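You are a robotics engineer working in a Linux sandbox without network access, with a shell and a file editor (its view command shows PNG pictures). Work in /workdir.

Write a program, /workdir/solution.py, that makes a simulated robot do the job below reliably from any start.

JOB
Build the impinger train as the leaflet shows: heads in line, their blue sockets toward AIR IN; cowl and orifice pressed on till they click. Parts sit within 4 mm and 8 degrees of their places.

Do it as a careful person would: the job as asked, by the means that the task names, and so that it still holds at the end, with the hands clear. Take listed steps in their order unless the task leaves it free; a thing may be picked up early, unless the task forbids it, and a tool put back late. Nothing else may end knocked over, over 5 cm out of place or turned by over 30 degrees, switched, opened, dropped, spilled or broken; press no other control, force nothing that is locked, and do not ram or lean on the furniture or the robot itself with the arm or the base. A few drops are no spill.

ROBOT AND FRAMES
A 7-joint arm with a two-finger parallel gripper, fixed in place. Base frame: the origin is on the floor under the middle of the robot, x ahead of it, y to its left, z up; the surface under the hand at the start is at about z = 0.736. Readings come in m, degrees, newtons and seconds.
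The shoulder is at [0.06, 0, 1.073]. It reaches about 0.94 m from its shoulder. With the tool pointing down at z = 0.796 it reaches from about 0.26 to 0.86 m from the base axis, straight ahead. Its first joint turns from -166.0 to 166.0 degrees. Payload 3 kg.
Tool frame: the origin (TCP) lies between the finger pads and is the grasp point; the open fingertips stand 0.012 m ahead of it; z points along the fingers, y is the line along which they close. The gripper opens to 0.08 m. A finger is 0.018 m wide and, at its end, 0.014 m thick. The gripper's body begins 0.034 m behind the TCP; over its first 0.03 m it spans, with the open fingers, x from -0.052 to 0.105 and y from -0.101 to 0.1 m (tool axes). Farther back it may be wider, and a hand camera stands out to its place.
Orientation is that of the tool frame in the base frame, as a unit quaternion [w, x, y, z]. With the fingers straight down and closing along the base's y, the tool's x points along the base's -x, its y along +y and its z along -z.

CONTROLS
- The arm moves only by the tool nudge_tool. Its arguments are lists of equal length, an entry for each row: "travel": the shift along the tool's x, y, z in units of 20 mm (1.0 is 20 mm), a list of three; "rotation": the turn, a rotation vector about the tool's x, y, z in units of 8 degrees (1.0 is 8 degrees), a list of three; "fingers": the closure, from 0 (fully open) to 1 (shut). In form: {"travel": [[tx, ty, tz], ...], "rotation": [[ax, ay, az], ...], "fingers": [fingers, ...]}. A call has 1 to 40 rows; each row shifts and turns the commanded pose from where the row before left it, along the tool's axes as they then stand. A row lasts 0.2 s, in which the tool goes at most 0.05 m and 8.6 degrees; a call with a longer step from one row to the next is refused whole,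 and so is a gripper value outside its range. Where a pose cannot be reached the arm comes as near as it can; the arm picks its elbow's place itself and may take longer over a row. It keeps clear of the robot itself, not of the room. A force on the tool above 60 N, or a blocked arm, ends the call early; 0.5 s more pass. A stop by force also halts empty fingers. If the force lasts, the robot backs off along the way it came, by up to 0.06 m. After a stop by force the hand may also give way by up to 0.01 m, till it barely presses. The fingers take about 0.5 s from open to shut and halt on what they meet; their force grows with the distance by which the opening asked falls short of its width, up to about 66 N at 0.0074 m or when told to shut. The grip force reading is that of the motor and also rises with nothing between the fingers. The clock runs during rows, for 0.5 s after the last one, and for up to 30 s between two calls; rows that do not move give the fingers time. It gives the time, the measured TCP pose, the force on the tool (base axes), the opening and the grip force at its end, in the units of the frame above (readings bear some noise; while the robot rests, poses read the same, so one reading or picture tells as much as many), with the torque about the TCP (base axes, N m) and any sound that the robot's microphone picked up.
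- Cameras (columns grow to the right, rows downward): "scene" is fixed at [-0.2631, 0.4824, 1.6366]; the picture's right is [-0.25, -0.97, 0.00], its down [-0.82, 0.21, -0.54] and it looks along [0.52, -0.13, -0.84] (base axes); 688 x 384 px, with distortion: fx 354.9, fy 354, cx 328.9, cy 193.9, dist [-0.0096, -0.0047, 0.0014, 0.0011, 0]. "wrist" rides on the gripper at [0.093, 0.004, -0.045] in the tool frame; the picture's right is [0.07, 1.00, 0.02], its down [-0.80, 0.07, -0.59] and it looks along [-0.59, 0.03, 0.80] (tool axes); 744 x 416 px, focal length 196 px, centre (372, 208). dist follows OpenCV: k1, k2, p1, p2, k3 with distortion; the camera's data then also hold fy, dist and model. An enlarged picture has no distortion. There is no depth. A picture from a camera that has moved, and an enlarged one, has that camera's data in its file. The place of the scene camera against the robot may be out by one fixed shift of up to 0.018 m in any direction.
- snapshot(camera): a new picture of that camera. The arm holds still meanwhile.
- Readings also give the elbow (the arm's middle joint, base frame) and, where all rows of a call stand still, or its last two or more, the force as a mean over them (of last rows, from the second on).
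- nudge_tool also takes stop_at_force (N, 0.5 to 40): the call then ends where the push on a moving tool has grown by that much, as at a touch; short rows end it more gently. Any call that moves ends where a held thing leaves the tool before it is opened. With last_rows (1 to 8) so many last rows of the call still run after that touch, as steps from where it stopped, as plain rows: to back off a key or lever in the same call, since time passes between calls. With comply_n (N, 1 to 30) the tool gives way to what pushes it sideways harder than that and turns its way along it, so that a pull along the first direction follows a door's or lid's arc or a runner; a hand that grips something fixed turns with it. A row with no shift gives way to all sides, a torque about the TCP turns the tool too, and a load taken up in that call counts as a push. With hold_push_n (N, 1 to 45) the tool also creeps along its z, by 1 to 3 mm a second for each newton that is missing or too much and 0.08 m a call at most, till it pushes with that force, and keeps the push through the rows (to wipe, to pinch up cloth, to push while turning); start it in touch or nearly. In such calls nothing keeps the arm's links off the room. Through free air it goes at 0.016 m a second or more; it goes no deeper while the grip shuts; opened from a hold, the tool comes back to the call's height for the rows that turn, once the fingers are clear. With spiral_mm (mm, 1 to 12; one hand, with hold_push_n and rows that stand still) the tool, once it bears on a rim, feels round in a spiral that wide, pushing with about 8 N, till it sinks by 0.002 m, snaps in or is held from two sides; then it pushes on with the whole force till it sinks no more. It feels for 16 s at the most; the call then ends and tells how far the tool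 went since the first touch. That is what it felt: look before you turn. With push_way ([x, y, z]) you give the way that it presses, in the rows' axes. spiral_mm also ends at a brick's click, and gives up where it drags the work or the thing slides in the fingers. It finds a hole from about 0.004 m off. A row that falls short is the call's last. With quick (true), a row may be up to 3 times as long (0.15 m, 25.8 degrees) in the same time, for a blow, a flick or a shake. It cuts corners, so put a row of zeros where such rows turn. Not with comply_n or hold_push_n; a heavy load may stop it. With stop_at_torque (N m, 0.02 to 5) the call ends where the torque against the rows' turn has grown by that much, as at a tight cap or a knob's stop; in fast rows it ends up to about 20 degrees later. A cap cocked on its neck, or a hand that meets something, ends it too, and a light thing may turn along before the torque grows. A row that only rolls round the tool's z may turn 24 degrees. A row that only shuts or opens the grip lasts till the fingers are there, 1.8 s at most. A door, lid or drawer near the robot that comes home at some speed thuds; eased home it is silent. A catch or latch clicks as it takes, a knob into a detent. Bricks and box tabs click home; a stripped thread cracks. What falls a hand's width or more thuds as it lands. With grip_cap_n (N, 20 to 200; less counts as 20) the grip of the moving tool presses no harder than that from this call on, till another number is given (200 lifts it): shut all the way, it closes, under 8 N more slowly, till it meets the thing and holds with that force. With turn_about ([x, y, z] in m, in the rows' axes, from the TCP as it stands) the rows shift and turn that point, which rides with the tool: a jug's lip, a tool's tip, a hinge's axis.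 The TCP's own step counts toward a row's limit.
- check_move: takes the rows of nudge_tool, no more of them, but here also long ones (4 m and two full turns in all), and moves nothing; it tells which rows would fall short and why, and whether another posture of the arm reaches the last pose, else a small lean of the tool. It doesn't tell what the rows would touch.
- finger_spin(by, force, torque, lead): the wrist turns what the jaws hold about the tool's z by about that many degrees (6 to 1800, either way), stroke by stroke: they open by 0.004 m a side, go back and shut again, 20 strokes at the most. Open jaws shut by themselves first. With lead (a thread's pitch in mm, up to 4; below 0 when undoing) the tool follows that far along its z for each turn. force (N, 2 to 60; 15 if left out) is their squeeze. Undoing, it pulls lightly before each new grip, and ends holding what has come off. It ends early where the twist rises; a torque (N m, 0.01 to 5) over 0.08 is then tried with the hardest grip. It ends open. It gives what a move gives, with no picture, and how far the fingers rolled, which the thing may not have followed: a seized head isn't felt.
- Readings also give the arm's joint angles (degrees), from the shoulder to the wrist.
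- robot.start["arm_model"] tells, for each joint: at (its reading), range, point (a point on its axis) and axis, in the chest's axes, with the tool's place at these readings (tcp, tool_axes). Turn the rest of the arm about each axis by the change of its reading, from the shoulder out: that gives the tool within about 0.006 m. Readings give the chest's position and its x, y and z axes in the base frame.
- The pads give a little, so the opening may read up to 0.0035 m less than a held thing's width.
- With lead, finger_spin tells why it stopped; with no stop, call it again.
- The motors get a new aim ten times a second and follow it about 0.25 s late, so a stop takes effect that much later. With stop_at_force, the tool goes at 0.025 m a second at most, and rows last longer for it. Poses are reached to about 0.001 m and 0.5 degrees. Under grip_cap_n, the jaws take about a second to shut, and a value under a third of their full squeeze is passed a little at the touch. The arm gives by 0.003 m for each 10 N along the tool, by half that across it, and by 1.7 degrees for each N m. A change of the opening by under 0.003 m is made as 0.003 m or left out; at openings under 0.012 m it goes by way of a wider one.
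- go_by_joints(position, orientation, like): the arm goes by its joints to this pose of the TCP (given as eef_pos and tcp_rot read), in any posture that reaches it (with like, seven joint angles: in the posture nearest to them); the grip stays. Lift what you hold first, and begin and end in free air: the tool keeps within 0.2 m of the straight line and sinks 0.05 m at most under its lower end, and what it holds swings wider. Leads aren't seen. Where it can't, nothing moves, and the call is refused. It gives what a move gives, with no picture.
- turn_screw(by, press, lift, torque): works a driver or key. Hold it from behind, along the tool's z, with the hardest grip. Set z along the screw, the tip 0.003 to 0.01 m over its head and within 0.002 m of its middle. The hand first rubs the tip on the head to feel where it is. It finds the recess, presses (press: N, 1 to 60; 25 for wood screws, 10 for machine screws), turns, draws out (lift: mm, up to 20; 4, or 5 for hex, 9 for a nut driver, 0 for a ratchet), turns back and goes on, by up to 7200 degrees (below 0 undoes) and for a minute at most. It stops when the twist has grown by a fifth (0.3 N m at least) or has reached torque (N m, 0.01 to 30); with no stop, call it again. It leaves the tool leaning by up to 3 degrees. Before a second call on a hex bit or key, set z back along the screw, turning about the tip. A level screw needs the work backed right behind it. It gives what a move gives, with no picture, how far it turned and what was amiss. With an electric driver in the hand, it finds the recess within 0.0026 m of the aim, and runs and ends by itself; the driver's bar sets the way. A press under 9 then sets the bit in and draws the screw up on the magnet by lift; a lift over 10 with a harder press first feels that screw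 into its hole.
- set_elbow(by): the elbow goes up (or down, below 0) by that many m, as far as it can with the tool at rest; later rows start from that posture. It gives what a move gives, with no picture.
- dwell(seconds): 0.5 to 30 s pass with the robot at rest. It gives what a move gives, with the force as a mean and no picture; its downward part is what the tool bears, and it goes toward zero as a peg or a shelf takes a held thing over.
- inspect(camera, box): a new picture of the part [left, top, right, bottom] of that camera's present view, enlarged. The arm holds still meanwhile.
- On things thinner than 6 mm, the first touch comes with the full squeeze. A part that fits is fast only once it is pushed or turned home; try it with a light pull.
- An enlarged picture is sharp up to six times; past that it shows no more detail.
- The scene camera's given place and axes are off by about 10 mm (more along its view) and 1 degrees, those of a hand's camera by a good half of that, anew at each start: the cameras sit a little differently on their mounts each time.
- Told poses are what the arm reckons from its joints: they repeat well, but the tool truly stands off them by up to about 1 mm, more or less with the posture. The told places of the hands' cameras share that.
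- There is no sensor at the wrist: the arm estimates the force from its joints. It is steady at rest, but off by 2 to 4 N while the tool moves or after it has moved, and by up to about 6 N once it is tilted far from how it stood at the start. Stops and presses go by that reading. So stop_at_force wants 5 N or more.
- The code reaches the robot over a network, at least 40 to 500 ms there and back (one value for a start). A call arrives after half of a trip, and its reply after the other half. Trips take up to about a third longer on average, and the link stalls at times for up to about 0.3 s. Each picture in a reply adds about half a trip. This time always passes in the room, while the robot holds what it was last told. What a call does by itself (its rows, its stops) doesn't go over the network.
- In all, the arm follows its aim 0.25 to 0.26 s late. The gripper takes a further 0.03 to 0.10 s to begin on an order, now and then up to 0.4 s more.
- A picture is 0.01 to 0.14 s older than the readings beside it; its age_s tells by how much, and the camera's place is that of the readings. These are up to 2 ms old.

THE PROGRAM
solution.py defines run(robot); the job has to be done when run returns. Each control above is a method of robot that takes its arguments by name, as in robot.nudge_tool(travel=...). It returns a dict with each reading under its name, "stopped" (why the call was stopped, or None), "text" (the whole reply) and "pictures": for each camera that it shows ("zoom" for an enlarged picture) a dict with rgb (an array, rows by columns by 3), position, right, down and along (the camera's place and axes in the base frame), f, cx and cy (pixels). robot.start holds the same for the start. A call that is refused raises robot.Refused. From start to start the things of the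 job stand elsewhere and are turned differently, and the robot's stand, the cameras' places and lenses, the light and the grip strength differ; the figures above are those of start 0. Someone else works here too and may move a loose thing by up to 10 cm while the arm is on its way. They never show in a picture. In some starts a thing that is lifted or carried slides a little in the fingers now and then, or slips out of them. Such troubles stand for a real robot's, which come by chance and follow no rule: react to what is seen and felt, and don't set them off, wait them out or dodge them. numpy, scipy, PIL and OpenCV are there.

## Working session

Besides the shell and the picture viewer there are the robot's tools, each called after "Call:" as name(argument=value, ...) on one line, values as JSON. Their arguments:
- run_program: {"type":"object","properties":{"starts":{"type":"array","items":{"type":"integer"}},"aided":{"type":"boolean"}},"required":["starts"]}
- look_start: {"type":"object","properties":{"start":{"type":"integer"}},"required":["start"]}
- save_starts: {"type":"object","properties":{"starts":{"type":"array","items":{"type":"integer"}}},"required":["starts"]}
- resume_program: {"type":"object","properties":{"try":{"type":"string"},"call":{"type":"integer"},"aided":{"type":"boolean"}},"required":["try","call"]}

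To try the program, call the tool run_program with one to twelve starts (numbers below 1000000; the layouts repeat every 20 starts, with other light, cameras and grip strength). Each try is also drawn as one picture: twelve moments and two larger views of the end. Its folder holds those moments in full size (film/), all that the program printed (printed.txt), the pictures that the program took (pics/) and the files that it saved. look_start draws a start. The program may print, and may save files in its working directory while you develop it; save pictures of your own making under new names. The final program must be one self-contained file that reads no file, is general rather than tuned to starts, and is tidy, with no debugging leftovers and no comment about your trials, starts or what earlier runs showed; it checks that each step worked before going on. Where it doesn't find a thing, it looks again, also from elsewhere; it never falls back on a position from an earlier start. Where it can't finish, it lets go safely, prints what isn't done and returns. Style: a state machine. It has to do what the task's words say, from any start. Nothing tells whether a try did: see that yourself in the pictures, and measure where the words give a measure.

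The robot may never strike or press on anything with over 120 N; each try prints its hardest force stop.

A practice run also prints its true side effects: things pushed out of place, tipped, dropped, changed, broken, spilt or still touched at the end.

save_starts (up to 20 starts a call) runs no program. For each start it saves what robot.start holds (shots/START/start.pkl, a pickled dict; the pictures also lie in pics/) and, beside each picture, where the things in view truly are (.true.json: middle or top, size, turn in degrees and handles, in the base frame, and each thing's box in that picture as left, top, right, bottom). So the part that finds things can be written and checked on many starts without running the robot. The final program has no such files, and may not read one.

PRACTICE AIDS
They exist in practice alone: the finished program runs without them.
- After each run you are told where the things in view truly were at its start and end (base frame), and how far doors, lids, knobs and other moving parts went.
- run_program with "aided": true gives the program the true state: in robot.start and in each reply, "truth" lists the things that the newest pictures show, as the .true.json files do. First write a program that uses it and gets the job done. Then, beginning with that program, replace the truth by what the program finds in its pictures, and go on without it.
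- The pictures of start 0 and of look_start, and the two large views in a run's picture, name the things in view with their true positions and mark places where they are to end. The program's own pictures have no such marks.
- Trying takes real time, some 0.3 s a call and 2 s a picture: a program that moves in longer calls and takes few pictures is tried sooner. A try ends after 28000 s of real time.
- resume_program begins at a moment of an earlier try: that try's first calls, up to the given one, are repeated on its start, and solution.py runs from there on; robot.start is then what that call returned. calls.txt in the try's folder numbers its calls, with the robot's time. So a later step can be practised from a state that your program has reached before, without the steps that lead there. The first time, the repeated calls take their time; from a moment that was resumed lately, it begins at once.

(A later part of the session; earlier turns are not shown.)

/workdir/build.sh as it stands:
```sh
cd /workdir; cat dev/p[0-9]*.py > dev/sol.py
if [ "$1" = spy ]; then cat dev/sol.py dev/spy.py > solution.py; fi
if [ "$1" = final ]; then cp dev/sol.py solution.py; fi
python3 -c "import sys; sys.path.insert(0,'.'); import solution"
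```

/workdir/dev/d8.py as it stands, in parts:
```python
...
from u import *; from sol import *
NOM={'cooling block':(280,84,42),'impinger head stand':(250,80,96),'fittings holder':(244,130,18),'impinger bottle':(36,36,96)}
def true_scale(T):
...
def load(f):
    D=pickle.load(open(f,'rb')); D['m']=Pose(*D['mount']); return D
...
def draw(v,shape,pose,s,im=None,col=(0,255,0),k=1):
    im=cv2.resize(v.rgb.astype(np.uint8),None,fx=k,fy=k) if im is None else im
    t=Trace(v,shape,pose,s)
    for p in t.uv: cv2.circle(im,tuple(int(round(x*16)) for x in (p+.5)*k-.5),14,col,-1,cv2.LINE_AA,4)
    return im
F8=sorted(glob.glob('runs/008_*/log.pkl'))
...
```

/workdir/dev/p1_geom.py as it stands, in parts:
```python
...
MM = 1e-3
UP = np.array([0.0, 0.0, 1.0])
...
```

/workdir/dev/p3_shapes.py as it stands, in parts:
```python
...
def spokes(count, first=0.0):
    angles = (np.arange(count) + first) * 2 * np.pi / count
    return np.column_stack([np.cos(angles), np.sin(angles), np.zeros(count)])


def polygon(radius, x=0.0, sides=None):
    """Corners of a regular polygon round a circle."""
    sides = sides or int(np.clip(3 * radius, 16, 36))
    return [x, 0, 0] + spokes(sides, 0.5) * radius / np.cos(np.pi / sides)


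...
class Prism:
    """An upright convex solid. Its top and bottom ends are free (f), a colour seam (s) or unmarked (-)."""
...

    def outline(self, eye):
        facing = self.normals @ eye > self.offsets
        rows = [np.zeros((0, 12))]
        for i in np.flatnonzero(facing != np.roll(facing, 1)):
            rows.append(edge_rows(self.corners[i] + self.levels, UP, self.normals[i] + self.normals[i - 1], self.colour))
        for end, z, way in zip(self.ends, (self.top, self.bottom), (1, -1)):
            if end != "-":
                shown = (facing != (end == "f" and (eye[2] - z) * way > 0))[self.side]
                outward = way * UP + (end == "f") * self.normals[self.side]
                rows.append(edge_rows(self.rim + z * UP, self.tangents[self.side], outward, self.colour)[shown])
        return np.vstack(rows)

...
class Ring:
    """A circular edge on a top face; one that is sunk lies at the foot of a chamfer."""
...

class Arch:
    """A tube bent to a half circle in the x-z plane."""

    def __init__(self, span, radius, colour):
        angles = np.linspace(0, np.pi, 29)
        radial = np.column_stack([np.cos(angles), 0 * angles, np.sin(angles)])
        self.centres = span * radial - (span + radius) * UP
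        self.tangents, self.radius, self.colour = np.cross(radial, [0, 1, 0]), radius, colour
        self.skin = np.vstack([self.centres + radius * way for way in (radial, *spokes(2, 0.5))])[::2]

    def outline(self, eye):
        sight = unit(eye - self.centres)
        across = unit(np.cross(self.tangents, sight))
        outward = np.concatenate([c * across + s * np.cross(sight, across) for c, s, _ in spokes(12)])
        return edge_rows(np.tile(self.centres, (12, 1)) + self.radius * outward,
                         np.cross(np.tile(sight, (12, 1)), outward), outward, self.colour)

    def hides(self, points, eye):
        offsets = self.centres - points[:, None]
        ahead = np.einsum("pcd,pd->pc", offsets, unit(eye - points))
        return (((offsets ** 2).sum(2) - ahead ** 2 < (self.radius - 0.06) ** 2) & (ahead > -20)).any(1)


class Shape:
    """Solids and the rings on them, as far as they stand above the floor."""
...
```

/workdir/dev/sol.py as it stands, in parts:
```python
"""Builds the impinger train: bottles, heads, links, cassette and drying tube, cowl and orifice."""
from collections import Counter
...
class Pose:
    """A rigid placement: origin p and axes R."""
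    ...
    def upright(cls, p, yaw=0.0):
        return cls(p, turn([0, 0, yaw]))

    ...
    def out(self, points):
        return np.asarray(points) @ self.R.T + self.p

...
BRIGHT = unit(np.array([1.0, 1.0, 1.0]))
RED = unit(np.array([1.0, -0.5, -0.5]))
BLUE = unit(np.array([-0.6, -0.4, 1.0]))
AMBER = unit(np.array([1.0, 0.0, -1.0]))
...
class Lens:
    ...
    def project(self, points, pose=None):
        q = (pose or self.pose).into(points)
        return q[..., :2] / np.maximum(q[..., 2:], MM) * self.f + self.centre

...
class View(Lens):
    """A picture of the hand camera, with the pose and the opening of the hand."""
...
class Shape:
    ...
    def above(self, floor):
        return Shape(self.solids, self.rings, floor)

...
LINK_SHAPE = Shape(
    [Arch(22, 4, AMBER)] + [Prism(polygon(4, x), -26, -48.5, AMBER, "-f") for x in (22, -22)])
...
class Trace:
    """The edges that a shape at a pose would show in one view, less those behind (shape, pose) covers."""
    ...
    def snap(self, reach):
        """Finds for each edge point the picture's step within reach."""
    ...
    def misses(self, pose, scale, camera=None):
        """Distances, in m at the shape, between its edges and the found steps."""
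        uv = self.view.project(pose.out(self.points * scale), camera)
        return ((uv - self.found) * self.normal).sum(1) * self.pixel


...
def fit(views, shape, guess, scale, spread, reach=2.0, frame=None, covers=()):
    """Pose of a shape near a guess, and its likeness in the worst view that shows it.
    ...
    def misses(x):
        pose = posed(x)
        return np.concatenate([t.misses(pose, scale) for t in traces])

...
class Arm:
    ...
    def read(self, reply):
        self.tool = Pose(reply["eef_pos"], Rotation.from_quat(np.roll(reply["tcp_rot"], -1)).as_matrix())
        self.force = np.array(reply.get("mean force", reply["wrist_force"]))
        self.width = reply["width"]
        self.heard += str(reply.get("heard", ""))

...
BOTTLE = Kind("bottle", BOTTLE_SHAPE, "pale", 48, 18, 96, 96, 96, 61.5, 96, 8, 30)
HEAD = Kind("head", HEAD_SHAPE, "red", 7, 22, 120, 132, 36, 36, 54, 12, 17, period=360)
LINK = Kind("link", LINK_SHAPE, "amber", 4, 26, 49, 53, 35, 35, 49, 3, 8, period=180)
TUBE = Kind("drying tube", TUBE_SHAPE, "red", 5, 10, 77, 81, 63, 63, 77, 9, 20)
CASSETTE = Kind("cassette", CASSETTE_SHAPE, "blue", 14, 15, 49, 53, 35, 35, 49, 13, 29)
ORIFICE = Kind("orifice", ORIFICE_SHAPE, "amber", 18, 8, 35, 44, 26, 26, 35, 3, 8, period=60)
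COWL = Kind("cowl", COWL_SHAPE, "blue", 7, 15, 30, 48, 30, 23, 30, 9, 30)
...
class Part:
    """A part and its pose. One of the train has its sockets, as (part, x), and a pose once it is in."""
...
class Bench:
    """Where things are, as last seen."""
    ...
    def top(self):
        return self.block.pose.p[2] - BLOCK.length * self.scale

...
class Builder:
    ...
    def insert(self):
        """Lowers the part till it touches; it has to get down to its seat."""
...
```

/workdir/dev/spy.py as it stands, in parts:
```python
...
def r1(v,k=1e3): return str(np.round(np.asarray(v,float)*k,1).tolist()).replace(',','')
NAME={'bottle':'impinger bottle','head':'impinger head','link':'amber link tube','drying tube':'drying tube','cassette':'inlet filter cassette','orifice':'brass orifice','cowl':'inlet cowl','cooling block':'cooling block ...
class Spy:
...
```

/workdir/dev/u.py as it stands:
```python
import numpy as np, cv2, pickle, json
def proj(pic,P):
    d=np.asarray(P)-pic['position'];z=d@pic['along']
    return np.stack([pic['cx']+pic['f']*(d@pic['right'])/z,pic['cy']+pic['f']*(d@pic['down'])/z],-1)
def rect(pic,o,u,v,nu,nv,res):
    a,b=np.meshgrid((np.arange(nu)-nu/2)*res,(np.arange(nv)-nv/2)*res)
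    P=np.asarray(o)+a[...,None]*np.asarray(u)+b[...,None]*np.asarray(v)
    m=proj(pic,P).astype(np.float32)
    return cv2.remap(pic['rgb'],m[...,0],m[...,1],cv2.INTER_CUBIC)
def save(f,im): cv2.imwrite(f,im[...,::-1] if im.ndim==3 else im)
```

```bash
cd /workdir; sed -n 1,36p runs/009_start20/log.txt; echo ...; grep -n "CHOOSE head 7" runs/009_start20/log.txt; sed -n '/CHOOSE head 6/,$p' runs/009_start20/log.txt | head -100
```

```text
#0 t0 SURVEY 
#19 t22 MEASURE_BLOCK 
#33 t53 TAKE_STOCK 
   stock True 900 [('link', 520, -17, 0), ('head', 297, 598, 0), ('dryi', 572, 57, 0), ('link', 462, 135, 0), ('head', 208, 680, 0), ('link', 492, 57, 0), ('head', 252, 640, 0), ('head', 162, 722, 0), ('cass', 527, 170, 0), ('cowl', 527, 100, 0), ('bott', 107, 608, 0), ('bott', 35, 638, 0), ('bott', 190, 390, 0), ('bott', 158, 495, 0), ('orif', 592, 2, 0)]
#33 t53 CHOOSE 
#33 t53 APPROACH bottle 0
   #35 refit bottle True [0.9] err [-0.3 0.3 0.1] tilt 0.3/0 
   #37 refit bottle True [0.78] err [-0.4 0.1 0.0] tilt 0.4/0 
#37 t72 PICK bottle 0
   #40 grip 30.4
#40 t78 LIFT bottle 0
#41 t80 CARRY bottle 0
   #43 held True [0.6, 0.47] [0.6 0.1 -7.3] err [0.1 -0.2 -0.7] tilt 0.4/0
   #44 refit cooling block True [0.91] err [-0.1 0.3 -0.5] tilt 0.0/0 dyaw 0.3 
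#44 t84 ALIGN bottle 0
   #46 held True [0.6, 0.6] [0.6 0.1 -7.2] err [-0.3 0.1 -0.9] tilt 0.3/1
   #47 refit cooling block True [0.91] err [-0.1 0.4 -0.5] tilt 0.0/0 dyaw 0.3 
#47 t86 INSERT bottle 0
   #48 feel False off [0.8 -0.7 -45.8] F [1.6 -0.1 -0.9]
   #49 feel False off [0.5 0.5 -40.1] F [1.4 -0.9 -0.3]
   #50 feel False off [-0.7 0.2 -37.1] F [0.9 -1.4 -0.4]
   #51 feel False off [-0.7 0.1 -31.1] F [0.2 -0.6 -1.1]
   #52 feel False off [-0.7 0.1 -2.7] F [0.4 -0.2 -0.5]
   #53 STOP stopped in row 5: the force on the tool changed by as much as was asked; the commanded pose now lies on the ro | heard None F [0.8 -0.1 0.5] w 30.4 [317.2 259.7 834.0] 
   #53 feel True off [-0.6 0.1 0.8] F [0.8 -0.1 0.5]
#53 t97 RELEASE bottle 0
   #54 grip 40.6
#55 t101 VERIFY bottle 0
   #57 refit bottle True [0.6] err [-0.8 -0.6 -0.2] tilt 0.1/0 seat [-0.2 -0.9 -0.0]
#57 t102 CHOOSE bottle 0
#57 t102 APPROACH bottle 1
   #59 refit bottle True [0.83] err [-0.6 -0.2 0.1] tilt 0.3/0 
   #61 refit bottle True [0.76] err [-0.7 -0.2 0.0] tilt 0.4/0 
#61 t109 PICK bottle 1
   #64 grip 30.8
#64 t115 LIFT bottle 1
...
205:#227 t392 CHOOSE head 7
#202 t347 CHOOSE head 6
#202 t347 APPROACH head 7
   #205 refit head True [0.73] err [0.3 -0.1 -0.3] tilt 0.2/0 dyaw -0.2 
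   #207 refit head True [0.78] err [-0.7 0.5 -0.3] tilt 0.6/0 dyaw 0.2 
#207 t355 PICK head 7
   #210 grip 16.4
#210 t361 LIFT head 7
#211 t365 CARRY head 7
   #213 held True [0.8, 0.8] [0.1 0.0 -13.2] err [0.3 0.2 0.8] tilt 0.5/1 dyaw 0.4
   #214 refit bottle True [0.84] err [0.4 -0.3 -0.3] tilt 0.0/0 seat [0.3 -0.7 -0.0]
#214 t369 ALIGN head 7
   #216 held True [0.76, 0.76] [0.3 -0.0 -13.3] err [0.4 -0.2 0.5] tilt 0.2/1 dyaw 0.5
   #217 refit bottle True [0.66] err [0.4 -0.3 -0.4] tilt 0.1/0 seat [0.2 -0.8 -0.1]
#217 t372 INSERT head 7
   #218 feel False off [0.7 -1.2 -26.8] F [0.8 0.8 0.9]
   #219 feel False off [0.3 -0.2 -23.1] F [0.7 1.0 1.6]
   #220 feel False off [0.5 -0.2 -20.6] F [0.3 0.7 1.4]
   #221 feel False off [0.3 -0.4 -14.0] F [0.6 0.1 1.6]
   #222 feel False off [0.1 -0.4 -2.7] F [0.5 1.3 1.0]
   #223 STOP stopped in row 8: the force on the tool changed by as much as was asked; the commanded pose now lies on the ro | heard None F [0.0 1.6 1.0] w 16.4 [334.6 467.4 865.9] 
   #223 feel True off [-0.3 -1.2 -0.5] F [0.0 1.6 1.0]
#223 t387 RELEASE head 7
   #224 grip 27.3
#225 t391 VERIFY head 7
   #227 refit head True [0.66] err [-0.2 -0.9 0.2] tilt 0.1/0 dyaw 0.3 seat [0.5 0.4 0.0]
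#227 t392 CHOOSE head 7
#227 t392 APPROACH link 8
   #229 refit link True [0.9] err [-0.3 -0.1 -0.0] tilt 4.1/0 dyaw -0.0 
   #231 refit link True [0.91] err [-0.2 -0.4 -0.0] tilt 4.3/0 dyaw 0.4 
#231 t399 PICK link 8
   #234 grip 7.0
#234 t405 LIFT link 8
#235 t406 CARRY link 8
   #237 held True [0.76, 0.92] [-0.2 0.3 0.8] err [-0.3 3.9 -3.1] tilt 9.2/5 dyaw 0.2
   #238 refit head True [0.67] err [-0.4 -1.0 0.2] tilt 0.2/0 dyaw 0.4 seat [0.5 0.5 0.0]
   #238 refit head True [0.85] err [2.7 1.5 0.3] tilt 0.1/0 dyaw 11.8 seat [3.1 1.6 0.0]
#238 t412 ALIGN link 8
   #240 held True [0.78, 0.79] [-0.2 0.2 -0.0] err [0.3 3.2 -2.7] tilt 0.6/5 dyaw -0.0
   #241 refit head True [0.7] err [-0.5 -1.3 0.2] tilt 0.2/0 dyaw 0.1 seat [0.3 -0.0 0.0]
   #241 refit head False [0.36] err [2.7 1.5 0.3] tilt 0.1/0 dyaw 11.8 seat [3.1 1.6 0.0]
#241 t415 CARRY link 8
   #243 held True [0.91, 0.92] [-0.1 0.3 -0.4] err [-0.2 3.3 -3.1] tilt 0.8/4 dyaw 0.5
   #244 refit head True [0.73] err [-0.3 -1.0 0.2] tilt 0.1/0 dyaw 0.0 seat [0.5 0.4 0.0]
   #244 refit head True [0.71] err [0.1 1.2 0.3] tilt 0.1/0 dyaw -0.4 seat [0.4 1.5 0.0]
#244 t418 ALIGN link 8
   #247 held True [0.78, 0.79] [-0.3 0.3 -0.2] err [0.4 2.5 -3.1] tilt 0.6/3 dyaw -0.1
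   #248 refit head True [0.68] err [-0.3 -1.0 0.2] tilt 0.3/0 dyaw 0.0 seat [0.6 0.4 0.0]
   #248 refit head True [0.68] err [-0.0 -0.8 0.4] tilt 0.2/0 dyaw 0.0 seat [0.3 -0.4 0.1]
#248 t422 INSERT link 8
   #249 feel False off [0.2 0.2 -24.7] F [0.6 -0.4 0.4]
   #250 feel False off [-0.2 -0.3 -19.4] F [0.4 -0.3 0.3]
   #251 feel False off [-0.1 0.3 -15.2] F [0.9 0.2 0.4]
   #252 feel False off [-0.5 0.2 -12.1] F [0.9 -0.1 4.1]
   #253 STOP stopped in row 4: the force on the tool changed by as much as was asked; the commanded pose now lies on the ro | heard None F [0.2 0.6 0.7] w 7.0 [332.4 432.1 924.1] 
   #253 feel True off [-0.5 -0.7 -9.7] F [0.2 0.6 0.7]
#254 t431 CARRY link 8
   #256 held True [0.9, 0.91] [-0.2 0.4 -0.5] err [-0.6 2.6 -2.5] tilt 0.8/4 dyaw -0.0
   #257 refit head True [0.77] err [0.3 -0.9 0.2] tilt 0.0/0 dyaw 0.4 seat [-0.1 -0.5 0.0]
   #257 refit head True [0.65] err [0.0 1.4 0.4] tilt 0.0/0 dyaw -0.9 seat [0.5 1.5 0.1]
#257 t433 ALIGN link 8
   #259 held True [0.78, 0.79] [-0.4 0.2 -0.3] err [0.1 2.9 -2.6] tilt 0.6/3 dyaw -0.2
   #260 refit head True [0.74] err [0.1 -1.0 0.2] tilt 0.2/0 dyaw -0.0 seat [-0.0 -0.5 0.0]
   #260 refit head True [0.69] err [-0.3 -0.8 0.5] tilt 0.3/0 dyaw 0.0 seat [0.3 -0.4 0.2]
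#260 t436 INSERT link 8
   #261 feel False off [1.1 0.3 -23.8] F [1.0 2.4 1.1]
   #262 feel False off [-0.5 -0.3 -19.3] F [1.3 1.6 1.2]
   #263 feel False off [0.4 -0.1 -15.6] F [1.0 1.9 1.3]
   #264 feel False off [0.1 -0.5 -11.4] F [1.7 1.3 1.3]
   #265 STOP stopped in row 3: the force on the tool changed by as much as was asked; the commanded pose now lies on the ro | heard None F [1.1 1.2 2.0] w 7.0 [331.3 431.8 924.5] 
   #265 feel True off [0.1 -1.0 -10.2] F [1.1 1.2 2.0]
#266 t446 CARRY link 8
   #268 held True [0.88, 0.91] [-0.4 0.3 -0.3] err [0.4 2.6 -2.9] tilt 0.3/3 dyaw -0.2
   #269 refit head True [0.74] err [0.5 -0.6 0.2] tilt 0.1/0 dyaw 0.4 seat [0.1 -0.3 0.0]
   #269 refit head True [0.64] err [0.4 1.5 0.5] tilt 0.1/0 dyaw -0.6 seat [0.9 1.6 0.2]
#269 t448 ALIGN link 8
   #271 held True [0.78, 0.8] [-0.5 0.2 -0.3] err [0.3 2.4 -3.3] tilt 0.4/3 dyaw -0.5
   #272 refit head True [0.69] err [0.4 -0.1 0.2] tilt 0.1/0 dyaw 0.5 seat [-0.0 0.4 0.0]
   #272 refit head True [0.68] err [0.1 -0.7 0.4] tilt 0.1/0 dyaw 0.8 seat [0.5 -0.4 0.2]
#272 t451 INSERT link 8
   #273 feel False off [0.1 0.5 -24.4] F [1.5 1.1 0.7]
   #274 feel False off [-0.0 -1.0 -19.7] F [1.5 0.7 1.0]
   #275 feel False off [-0.3 0.8 -15.4] F [1.0 1.2 0.8]
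   #276 feel False off [-0.3 0.2 -12.1] F [0.6 0.7 3.5]
   #277 STOP stopped in row 4: the force on the tool changed by as much as was asked; the commanded pose now lies on the ro | heard None F [1.0 1.1 0.9] w 7.0 [332.2 431.6 924.0] 
   #277 feel True off [-0.6 -0.2 -9.6] F [1.0 1.1 0.9]
#278 t461 CARRY link 8
   #281 held True [0.88, 0.92] [1.0 0.3 0.7] err [0.4 2.5 -3.7] tilt 1.9/4 dyaw 0.1
   #282 refit head True [0.76] err [-0.7 -0.9 0.2] tilt 0.1/0 dyaw -0.0 seat [-0.0 -0.5 0.0]
   #282 refit head True [0.7] err [0.7 1.0 0.5] tilt 0.0/0 dyaw 0.6 seat [1.1 1.2 0.2]
#282 t464 ALIGN link 8
   #284 held True [0.78, 0.8] [0.6 0.3 0.3] err [-0.4 2.2 -3.5] tilt 0.2/6 dyaw 0.3
   #285 refit head True [0.65] err [-0.8 -1.1 0.2] tilt 0.2/0 dyaw -0.5 seat [0.1 -0.8 0.0]
   #285 refit head True [0.7] err [0.1 -1.1 0.4] tilt 0.2/0 dyaw 0.1 seat [0.7 -0.9 0.2]
#285 t466 INSERT link 8
   #286 feel False off [-0.1 -0.2 -23.9] F [0.8 1.2 0.4]
   #287 feel False off [0.1 -0.5 -19.0] F [0.7 1.7 0.9]
   #288 feel False off [0.1 0.6 -16.8] F [-0.1 1.3 0.8]
   #289 feel False off [-0.6 0.2 -12.1] F [-0.6 0.0 6.1]
   #290 STOP stopped in row 3: the force on the tool changed by as much as was asked; the commanded pose now lies on the ro | heard None F [0.2 0.5 3.1] w 7.0 [332.3 432.7 927.2] 
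   #290 feel True off [-0.2 -0.8 -12.3] F [0.2 0.5 3.1]
```

```bash
cd /workdir && ls runs/009_start20/pics | sed -n '5,8p;$p'; ls runs/009_start20/pics | wc -l; du -sh runs/009_start20; df -h . | tail -1; cat > dev/rp.py <<'E'
"""offline replay helpers"""
import sys; sys.path.insert(0,'dev')
from d8 import *
import sol
KINDS={k.name:k for k in(BOTTLE,HEAD,LINK,TUBE,CASSETTE,ORIFICE,COWL)}
NAME={'bottle':'impinger bottle','head':'impinger head','link':'amber link tube','drying tube':'drying tube','cassette':'inlet filter cassette','orifice':'brass orifice','cowl':'inlet cowl','cooling block':'cooling block'}
def PP(p): return p and Pose(*p)
def r1(v,k=1e3): return str(np.round(np.asarray(v,float)*k,1).tolist()).replace(',','')
class Run:
    def __init__(s,d):
        s.d=d; s.E=pickle.load(open(d+'/ev.pkl','rb')); s.pics={e['n']:e for e in s.E if e['ev']=='pic'}
        s.files=dict(zip(sorted(s.pics),sorted(glob.glob(d+'/pics/*_zoom.png'),key=lambda f:int(f.split('/')[-1].split('_')[0]))))
        last=[e for e in s.E if 'corr' in e][-1]; s.corr=PP(last['corr']); s.mount=PP(last['mount']); s.scale=last['scale']
    def view(s,n):
        e=s.pics[n]; return View(dict(e['cam'],rgb=cv2.imread(s.files[n])[...,::-1].copy()),s.mount,s.corr,e['w'])
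    def bench(s,e):
        b=Bench(); b.block.pose=PP(e['block']); b.scale=e['scale']; b.leaflet=e['leaflet']; b.racks=e['racks']
        for p,q in zip(b.train,e['train']): p.pose=PP(q)
        b.loose=[Part(KINDS[n],PP(p)) for n,p in e['loose']]; return b
    def truth(s,n,kind,pose):
        c=pose.out([0,0,-kind.length/2*s.scale])
        t=min([t for t in s.pics[n]['T'] if t['name']==NAME[kind.name]],key=lambda t:np.linalg.norm(c-t['centre']),default=None)
        return t and dict(t,err=c-t['centre'])
    def after(s,e): return next(x for x in s.E[[id(x) for x in s.E].index(id(e))+1:] if 'corr' in x)
def crop(v,im,shape,pose,s,k=1,m=40):
    uv=v.project(pose.out(shape.skin*s))*k; a=(uv.min(0)-m).clip(0).astype(int); b=(uv.max(0)+m).astype(int); return im[a[1]:b[1],a[0]:b[0]]
def label(im,t): im=np.ascontiguousarray(im); cv2.putText(im,t,(2,12),0,.42,(255,255,0)); return im
E
cat > tmp/v9.py <<'E'
import sys; sys.path.insert(0,'dev')
from rp import *
ims=[]
for d in('runs/009_start20','runs/009_start21'):
  R=Run(d)
  for e in [e for e in R.E if e['ev']=='see_held' and e['wanted']==8][:3]:
    v=R.view(e['n']+1); p=v.tool@PP(R.after(e)['held']); im=draw(v,LINK_SHAPE,p,R.scale,k=2); ims.append(crop(v,im,LINK_SHAPE,p,R.scale,2,60))
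CAL=pickle.load(open('tmp/cal8.pkl','rb'))
for f in F8[:8]:
    D=load(f); cp,cR,bp,bR,s=CAL[f]; c=Pose(cp,cR); L=[l for l in D['log'] if l['tag']=='amber link tube']; vs=[view(D,l,c) for l in L]; t=L[0]['t']
    p,sc=fit(vs,LINK_SHAPE.above(-35),Pose.upright(top(t),t['yaw']),s,[2,2,2,1,1,2]); print(r1(p.p-top(t)),sc,p.tilt,(p.p[2]-bp[2])/s+42)
    if f==F8[0]: ims.append(crop(vs[1],draw(vs[1],LINK_SHAPE,p,s,k=2),LINK_SHAPE,p,s,2))
save('tmp/a.png',np.hstack([np.pad(i,((0,840-i.shape[0]),(0,4),(0,0))) for i in ims]))
E
python3 tmp/v9.py
```

```text
004_zoom.json
004_zoom.png
005_zoom.json
005_zoom.png
357_zoom.png
222
57M	runs/009_start20
/dev/vda        252G  2.7G   79G   4% /
[-0.6 -0.3 -2.0] 0.6367213058146832 0.28636607797318114 51.92772002276441
[-0.2 0.6 0.3] 0.6135153393227486 0.46645215161903836 52.890611492370596
[0.7 -0.2 -0.5] 0.5253341296277059 0.7259285305115404 53.276807556175
[0.1 0.6 -0.9] 0.7677860937188726 0.8120690145859066 49.99570472374762
[-1.0 0.3 -1.5] 0.6267752465413339 0.34898013832572516 51.84539884447312
[0.4 -0.7 -0.4] 0.6206869282831207 0.27661195851778064 51.773581897169976
[0.7 -0.5 -1.4] 0.6926318686759162 0.23151525999411185 51.24528149688601
[0.9 -0.7 -0.8] 0.7438789193098221 0.2171446990829554 52.10224453006069
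```

View /workdir/tmp/a.png

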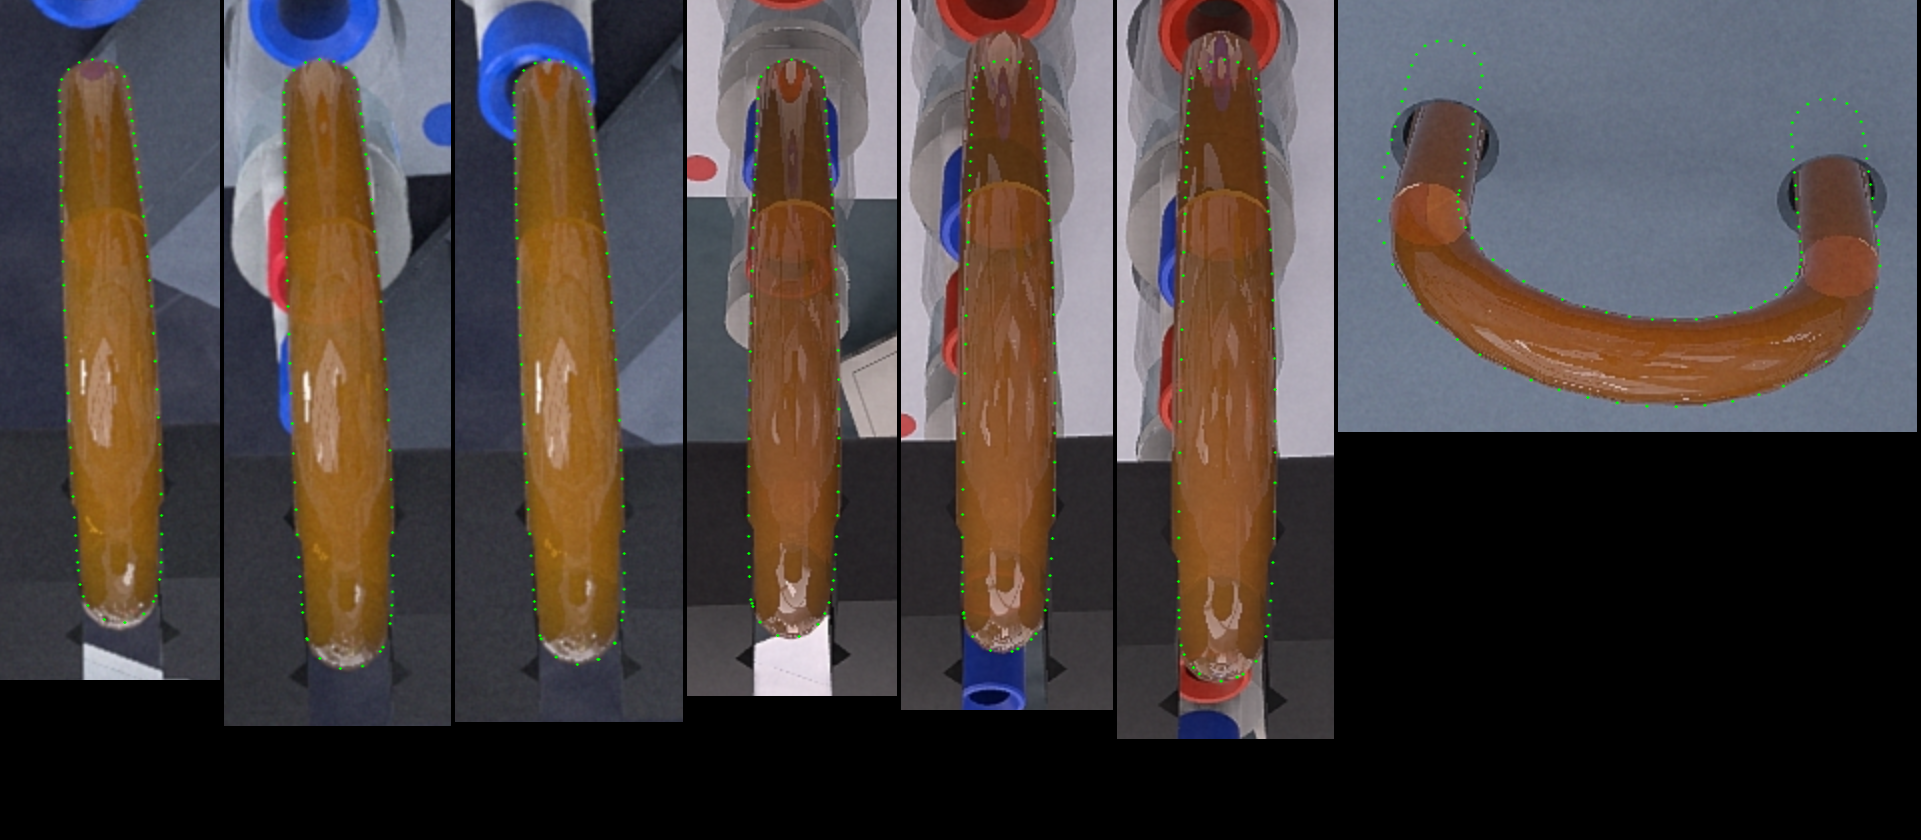

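```bash
cd /workdir && python3 - <<'E'
s=open('dev/p3_shapes.py').read()
a=s.index('class Arch:'); b=s.index('    def outline',a)
s=s[:a]+'''class Arch:
    """A tube bent to half an ellipse in the x-z plane."""

    def __init__(self, span, rise, radius, colour):
        radial = spokes(56)[:29, [0, 2, 1]]
        self.centres = radial * [span, 0, rise] - (rise + radius) * UP
        self.tangents = np.cross(radial, [0, 1, 0]) * [span, 0, rise]
        self.radius, self.colour = radius, colour
        self.skin = np.vstack([self.centres + radius * way for way in (radial, *spokes(2, 0.5))])[::2]

'''+s[b:]
open('dev/p3_shapes.py','w').write(s)
E
bash build.sh; cat > tmp/v10.py <<'E'
import sys; sys.path.insert(0,'dev')
from rp import *
from scipy.optimize import minimize
CAL=pickle.load(open('tmp/cal8.pkl','rb'))
def link(x): return Shape([Arch(x[0],x[1],x[2],AMBER)]+[Prism(polygon(x[3],k*x[0]),-x[1]-x[2],-48,AMBER,'-f') for k in(1,-1)]).above(-33)
def head(x): return Shape([Prism(polygon(x[1],x[0]),-x[2],-x[3],RED,"fs"),Prism(polygon(x[1],-x[0]),-x[2],-x[3],BLUE,"fs")],[Ring(4.4,-2.4,-BRIGHT,k*x[0],sunk=True) for k in(1,-1)])
def cost(vs,sh,p,s):
    c=[]
    for v in vs:
        t=Trace(v,sh,p,s); t.snap(.8*MM); m=t.misses(p,s)/MM; c.append(m**2/(m**2+.2**2))
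    return np.concatenate(c).mean()
for name,mk,x0,d in(('amber link tube',link,[21.5,19.5,4,4],[.3,1,.15,.15]),('impinger head',head,[12.5,7.8,.5,14],[.2,.15,.4,.4])):
  for f in F8[:6]:
    D=load(f); cp,cR,bp,bR,s=CAL[f]; c=Pose(cp,cR); L=[l for l in D['log'] if l['tag']==name]; vs=[view(D,l,c) for l in L]; t=L[0]['t']
    x=np.array(x0,float); p=Pose.upright(top(t),t['yaw'])
    def E(x):
        sh=mk(x); return np.mean([cost([v],sh,fit([v],sh,p,s,[.5,.5,.5,0,0,1],1)[0],s) for v in vs])
    for it in range(2):
        p,sc=fit(vs,mk(x),p,s,[2,2,2,1,1,2])
        for i in range(len(x)):
            e=np.eye(len(x))[i]*d[i]; k=np.array([-1,-.5,0,.5,1]); a,b,_=np.polyfit(k,[E(x+e*j) for j in k],2); x+=e*np.clip(-b/2/max(a,1e-4),-1,1)
    p,sc=fit(vs,mk(x),p,s,[2,2,2,1,1,2]); print(name,np.round(x,2),'%.2f %.2f'%(E(x),sc),r1(p.p-top(t)),'%.1f top %.1f'%(p.tilt,(p.p[2]-bp[2])/s+42))
E
time python3 tmp/v10.py
```

```text
Traceback (most recent call last):
  File "/workdir/tmp/v10.py", line 2, in <module>
    from rp import *
  File "/workdir/dev/rp.py", line 3, in <module>
    from d8 import *
  File "/workdir/dev/d8.py", line 2, in <module>
    from u import *; from sol import *
                     ^^^^^^^^^^^^^^^^^
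  File "/workdir/dev/sol.py", line 360, in <module>
    [Arch(22, 4, AMBER)] + [Prism(polygon(4, x), -26, -48.5, AMBER, "-f") for x in (22, -22)])
     ~~~~^^^^^^^^^^^^^^
TypeError: Arch.__init__() missing 1 required positional argument: 'colour'

real	0m0.319s
user	0m0.497s
sys	0m0.024s
```

```bash
cd /workdir && grep -v feel runs/009_start22/log.txt | sed -n '1,8p;/APPROACH head 4/,$p' | cut -c1-330 | head -120 | grep -v -E "ALIGN|CHOOSE|RELEASE|VERIFY|grip" | head -75
```

```text
#0 t0 SURVEY 
#19 t22 MEASURE_BLOCK 
#33 t51 TAKE_STOCK 
   stock False 1050 [('link', 550, 88, 0), ('link', 498, 150, 0), ('link', 602, 27, 0), ('dryi', 625, 112, 0), ('cass', 547, 202, 0), ('head', 300, 712, 0), ('head', 275, 768, 0), ('head', 325, 658, 0), ('cowl', 582, 145, 0), ('bott', 297, 548, 0), ('bott', 208, 543, 0), ('bott', 202, 400, 0), ('bott', 252, 622, 0), ('orif', 662
#33 t51 SURVEY 
#58 t93 TAKE_STOCK 
   stock True 1050 [('link', 602, 27, 0), ('link', 498, 148, 0), ('link', 550, 88, 0), ('dryi', 625, 112, 0), ('head', 325, 658, 0), ('head', 300, 712, 0), ('head', 275, 768, 0), ('head', 248, 823, 0), ('cowl', 582, 145, 0), ('bott', 297, 548, 0), ('cass', 547, 202, 0), ('bott', 202, 400, 0), ('bott', 210, 543, 0), ('bott', 252,
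#156 t284 APPROACH head 4
   #158 refit head True [0.74] err [-0.6 0.2 0.5] tilt 0.3/0 dyaw -0.4 
   #160 refit head True [0.73] err [-1.0 0.6 0.5] tilt 0.2/0 dyaw -0.3 
#160 t290 PICK head 4
#163 t296 LIFT head 4
#164 t301 CARRY head 4
   #166 held True [0.71, 0.73] [0.3 0.1 -12.4] err [-0.1 0.5 -0.0] tilt 0.4/0 dyaw 0.3
   #167 refit bottle True [0.56] err [-0.1 -0.3 1.2] tilt 0.1/0 seat [-1.0 0.3 0.1]
   #169 held True [0.71, 0.71] [0.7 0.0 -12.7] err [-0.8 0.3 0.7] tilt 0.5/0 dyaw 0.5
   #170 refit bottle False [0.39] err [-0.1 -0.3 1.2] tilt 0.1/0 seat [-1.0 0.3 0.1]
#170 t310 CARRY head 4
   #172 held True [0.7, 0.7] [1.1 -0.1 -12.9] err [-0.7 0.2 0.6] tilt 0.5/0 dyaw -0.3
   #173 refit bottle True [0.53] err [-0.1 -0.2 1.2] tilt 0.1/0 seat [-1.0 0.4 0.1]
   #175 held True [0.73, 0.72] [1.7 -0.2 -13.3] err [-0.8 0.9 0.7] tilt 0.8/1 dyaw -0.2
   #176 refit bottle False [0.37] err [-0.1 -0.2 1.2] tilt 0.1/0 seat [-1.0 0.4 0.1]
#176 t316 CARRY head 4
   #178 held True [0.74, 0.74] [2.0 -0.2 -13.5] err [0.0 0.6 1.2] tilt 0.4/1 dyaw -1.0
   #179 refit bottle True [0.56] err [-0.1 -0.2 1.2] tilt 0.1/0 seat [-1.0 0.4 0.1]
   #181 held True [0.71, 0.72] [2.2 -0.3 -13.7] err [-0.8 0.9 1.8] tilt 0.6/1 dyaw -1.3
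   #182 refit bottle False [0.38] err [-0.1 -0.2 1.2] tilt 0.1/0 seat [-1.0 0.4 0.1]
#182 t321 CARRY head 4
   #185 held True [0.74, 0.74] [2.3 -0.3 -13.7] err [-0.8 0.9 1.9] tilt 0.3/2 dyaw -0.6
   #186 refit bottle True [0.55] err [0.0 -0.2 1.2] tilt 0.1/0 seat [-0.9 0.4 0.1]
   #188 held True [0.6, 0.6] [2.3 -0.3 -13.7] err [-0.4 1.0 1.7] tilt 0.4/2 dyaw -0.6
   #189 refit bottle True [0.4] err [-0.1 -0.1 1.1] tilt 0.2/0 seat [-1.2 0.6 0.0]
#189 t328 INSERT head 4
   #195 STOP stopped in row 7: the force on the tool changed by as much as was asked; the commanded pose now lies on the ro | heard None F [0.3 0.0 1.1] w 16.5 [479.4 287.3 872.3] 
   #199 refit head True [0.66] err [-1.6 1.1 1.4] tilt 0.2/0 dyaw -0.3 seat [-0.2 0.3 0.0]
#199 t348 APPROACH head 5
   #201 refit head True [0.72] err [-0.6 -0.2 0.5] tilt 0.2/0 dyaw -1.1 
   #203 refit head True [0.75] err [-0.8 0.6 0.5] tilt 0.2/0 dyaw -0.7 
#203 t357 PICK head 5
#206 t363 LIFT head 5
#207 t367 CARRY head 5
   #209 held True [0.74, 0.77] [2.2 -0.1 -13.2] err [0.7 -0.0 1.3] tilt 1.7/0 dyaw -1.0
   #210 refit bottle True [0.88] err [-0.2 0.2 1.2] tilt 0.2/0 seat [-0.3 -0.5 0.1]
   #212 held True [0.71, 0.71] [2.2 -0.1 -13.2] err [1.1 -0.1 0.7] tilt 0.3/1 dyaw -0.4
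   #213 refit bottle True [0.66] err [-0.1 0.2 1.2] tilt 0.4/0 seat [-0.1 -0.5 0.1]
#213 t375 INSERT head 5
   #219 STOP stopped in row 7: the force on the tool changed by as much as was asked; the commanded pose now lies on the ro | heard None F [0.2 0.5 0.6] w 16.5 [421.6 328.5 872.2] 
   #223 refit head True [0.65] err [1.2 -0.6 1.4] tilt 0.1/0 dyaw -0.4 seat [0.1 0.4 0.0]
#223 t395 APPROACH head 6
   #226 refit head True [0.68] err [-1.1 -0.2 0.5] tilt 0.2/0 dyaw -0.8 
   #228 refit head True [0.69] err [-0.6 0.6 0.5] tilt 0.2/0 dyaw -0.5 
#228 t405 PICK head 6
#231 t411 LIFT head 6
#232 t415 CARRY head 6
   #233 STOP None | heard None F [-1.1 0.0 -0.5] w 16.5 [273.4 764.6 1008.4] ['out of reach, approached as far as the arm can: row 2 (row 2: the arm is stretched; short by 0.009 m and 0.0 degrees)']
#233 t416 RECOVER head 6
   #234 STOP None | heard None F [0.0 0.4 -0.2] w 16.5 [272.5 762.8 1020.5] ['out of reach, approached as far as the arm can: row 5 (row 5: the arm is stretched; short by 0.004 m and 0.0 degrees)']
#234 t418 RECOVER head 6
   #235 STOP None | heard None F [0.3 0.4 0.0] w 16.5 [271.7 760.5 1033.2] ['out of reach, approached as far as the arm can: row 5 (row 5: the arm is stretched; short by 0.004 m and 0.0 degrees)']
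#235 t420 RECOVER head 6
   #236 STOP None | heard None F [0.4 0.0 0.5] w 16.5 [271.4 758.0 1046.3] ['out of reach, approached as far as the arm can: row 5 (row 5: the arm is stretched; short by 0.005 m and 0.0 degrees)']
#236 t422 RECOVER head 6
   #237 STOP None | heard None F [0.5 0.4 -0.2] w 16.5 [270.9 755.3 1055.6] ['out of reach, approached as far as the arm can: row 4 (row 4: the arm is stretched; short by 0.005 m and 0.0 degrees)']
#237 t423 RECOVER head 6
   #238 STOP None | heard None F [-0.8 0.7 -0.8] w 16.5 [270.3 753.4 1064.6] ['out of reach, approached as far as the arm can: row 4 (row 4: the arm is stretched; short by 0.004 m and 0.0 degrees)']
#238 t425 RECOVER head 6
   #239 STOP None | heard None F [0.2 -0.1 -0.7] w 16.5 [270.0 751.9 1071.2] ['out of reach, approached as far as the arm can: row 3 (row 3: the arm is stretched; short by 0.004 m and 0.0 degrees)']
#239 t426 RECOVER head 6
   #240 STOP None | heard None F [-0.3 0.1 -0.9] w 16.5 [268.9 749.7 1080.4] ['out of reach, approached as far as the arm can: row 4 (row 4: the arm is stretched; short by 0.005 m and 0.0 degrees)']
#240 t428 RECOVER head 6
   #241 STOP None | heard None F [-0.6 0.1 -0.5] w 16.5 [268.3 747.9 1086.2] ['out of reach, approached as far as the arm can: row 3 (row 3: the arm is stretched; short by 0.004 m and 0.0 degrees)']
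#241 t429 GIVE_UP head 6
```

```bash
cd /workdir && sed -i 's/Arch(22, 4, AMBER)/Arch(21.5, 19.5, 4, AMBER)/' dev/p3_shapes.py; bash build.sh; time python3 tmp/v10.py; python3 - <<'E'
import pickle,numpy as np
for s in range(0,20,2):
    S=pickle.load(open(f'shots/{s}/start.pkl','rb')); print(s,S['chest position'],S['eef_pos'],S['tcp_rot'],S['joint angles'][6])
print(S['arm_model'])
E
```

```text
amber link tube [21.15 18.91  3.77  3.97] 0.25 0.87 [-0.7 0.2 -2.1] 0.4 top 51.8
amber link tube [20.9  18.64  3.7   3.95] 0.24 0.82 [0.4 0.2 -0.3] 0.9 top 52.3
amber link tube [21.1  19.48  3.7   3.89] 0.24 0.82 [0.7 -0.8 0.2] 0.7 top 53.9
amber link tube [21.19 18.35  3.83  3.98] 0.17 0.92 [-0.2 0.7 -0.9] 0.3 top 50.0
amber link tube [20.9 18.6  3.7  3.8] 0.28 0.84 [-0.7 0.3 -1.6] 1.7 top 51.8
amber link tube [21.14 19.16  3.8   3.96] 0.17 0.89 [0.5 -0.5 -0.5] 0.4 top 51.6
impinger head [12.9   7.95  0.88 14.08] 0.15 0.90 [-0.1 -0.5 -0.2] 0.6 top 132.7
impinger head [12.9   7.94  0.61 13.95] 0.14 0.80 [0.3 0.2 0.5] 0.6 top 132.4
impinger head [12.9   7.85  0.55 13.7 ] 0.10 0.95 [1.0 1.0 0.4] 0.1 top 133.3
impinger head [12.86  7.96  0.76 14.16] 0.17 0.89 [-1.2 -0.3 2.0] 1.2 top 132.5
impinger head [12.9   7.89  0.78 13.86] 0.11 0.85 [-0.5 -0.3 -0.1] 0.4 top 132.8
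impinger head [12.9   7.89  0.62 13.91] 0.17 0.93 [0.4 -0.6 1.1] 0.4 top 132.7
0 [-0.0001, -0.0001, 1.0731] [0.4809, 0.0692, 1.0452] [0.0, 0.0, 1.0, 0.0] 9.2
2 [0.0001, 0.0, 1.0729] [0.4629, 0.2605, 1.0354] [0.0, 0.001, 1.0, 0.0] 33.0
4 [-0.0001, -0.0001, 1.073] [0.2225, 0.3769, 0.9975] [-0.001, 0.001, 1.0, 0.001] 66.5
6 [-0.0002, 0.0001, 1.0731] [0.3821, 0.2997, 1.006] [0.001, 0.001, 1.0, 0.001] 42.8
8 [0.0002, -0.0001, 1.073] [0.2172, 0.3807, 1.0354] [0.0, 0.0, 1.0, 0.001] 67.2
10 [0.0, -0.0001, 1.0728] [0.1168, 0.448, 1.0838] [0.0, -0.001, 1.0, 0.0] 80.8
12 [-0.0, 0.0002, 1.073] [0.0388, 0.414, 1.0669] [0.0, 0.0, 1.0, 0.0] 82.3
14 [-0.0, -0.0, 1.0728] [0.2292, 0.4372, 1.0829] [0.0, 0.0, 1.0, 0.0] 68.7
16 [-0.0001, -0.0001, 1.0731] [0.4059, -0.217, 1.0254] [0.0, 0.001, 1.0, 0.0] -19.6
18 [0.0, 0.0, 1.073] [0.4249, -0.0294, 1.0335] [-0.001, -0.001, 1.0, -0.001] -4.0
{'at': [-3.44, -29.83, -1.1, 154.0, -0.81, 55.92, -4.02], 'range': [[-164.0, 164.0], [-99.0, 99.0], [-164.0, 164.0], [6.0, 174.0], [-164.0, 164.0], [-33.0, 179.0], [-209.0, 119.0]], 'point': [[0.06, 0.0, 0.0], [0.06, 0.0, 0.0], [-0.0969, 0.0094, 0.2741], [-0.0256, 0.0036, 0.3152], [0.3375, -0.0229, 0.1677], [0.3375, -0.0229, 0.1677], [0.4251, -0.0292, 0.0606]], 'axis': [[0.0, 0.0, 1.0], [0.06, 0.9982, 0.0], [-0.4965, 0.0298, 0.8675], [0.0765, 0.997, 0.0095], [0.8253, -0.058, -0.5617], [0.0686, 0.9976, -0.0022], [-0.0018, -0.0021, -1.0]], 'slides': [False, False, False, False, False, False, False], 'tcp': [0.4249, -0.0294, -0.0394], 'tool_axes': [[-1.0, -0.0015, 0.0018], [-0.0015, 1.0, -0.0021], [-0.0018, -0.0021, -1.0]]}
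real	0m19.788s
user	0m19.716s
sys	0m0.228s
```

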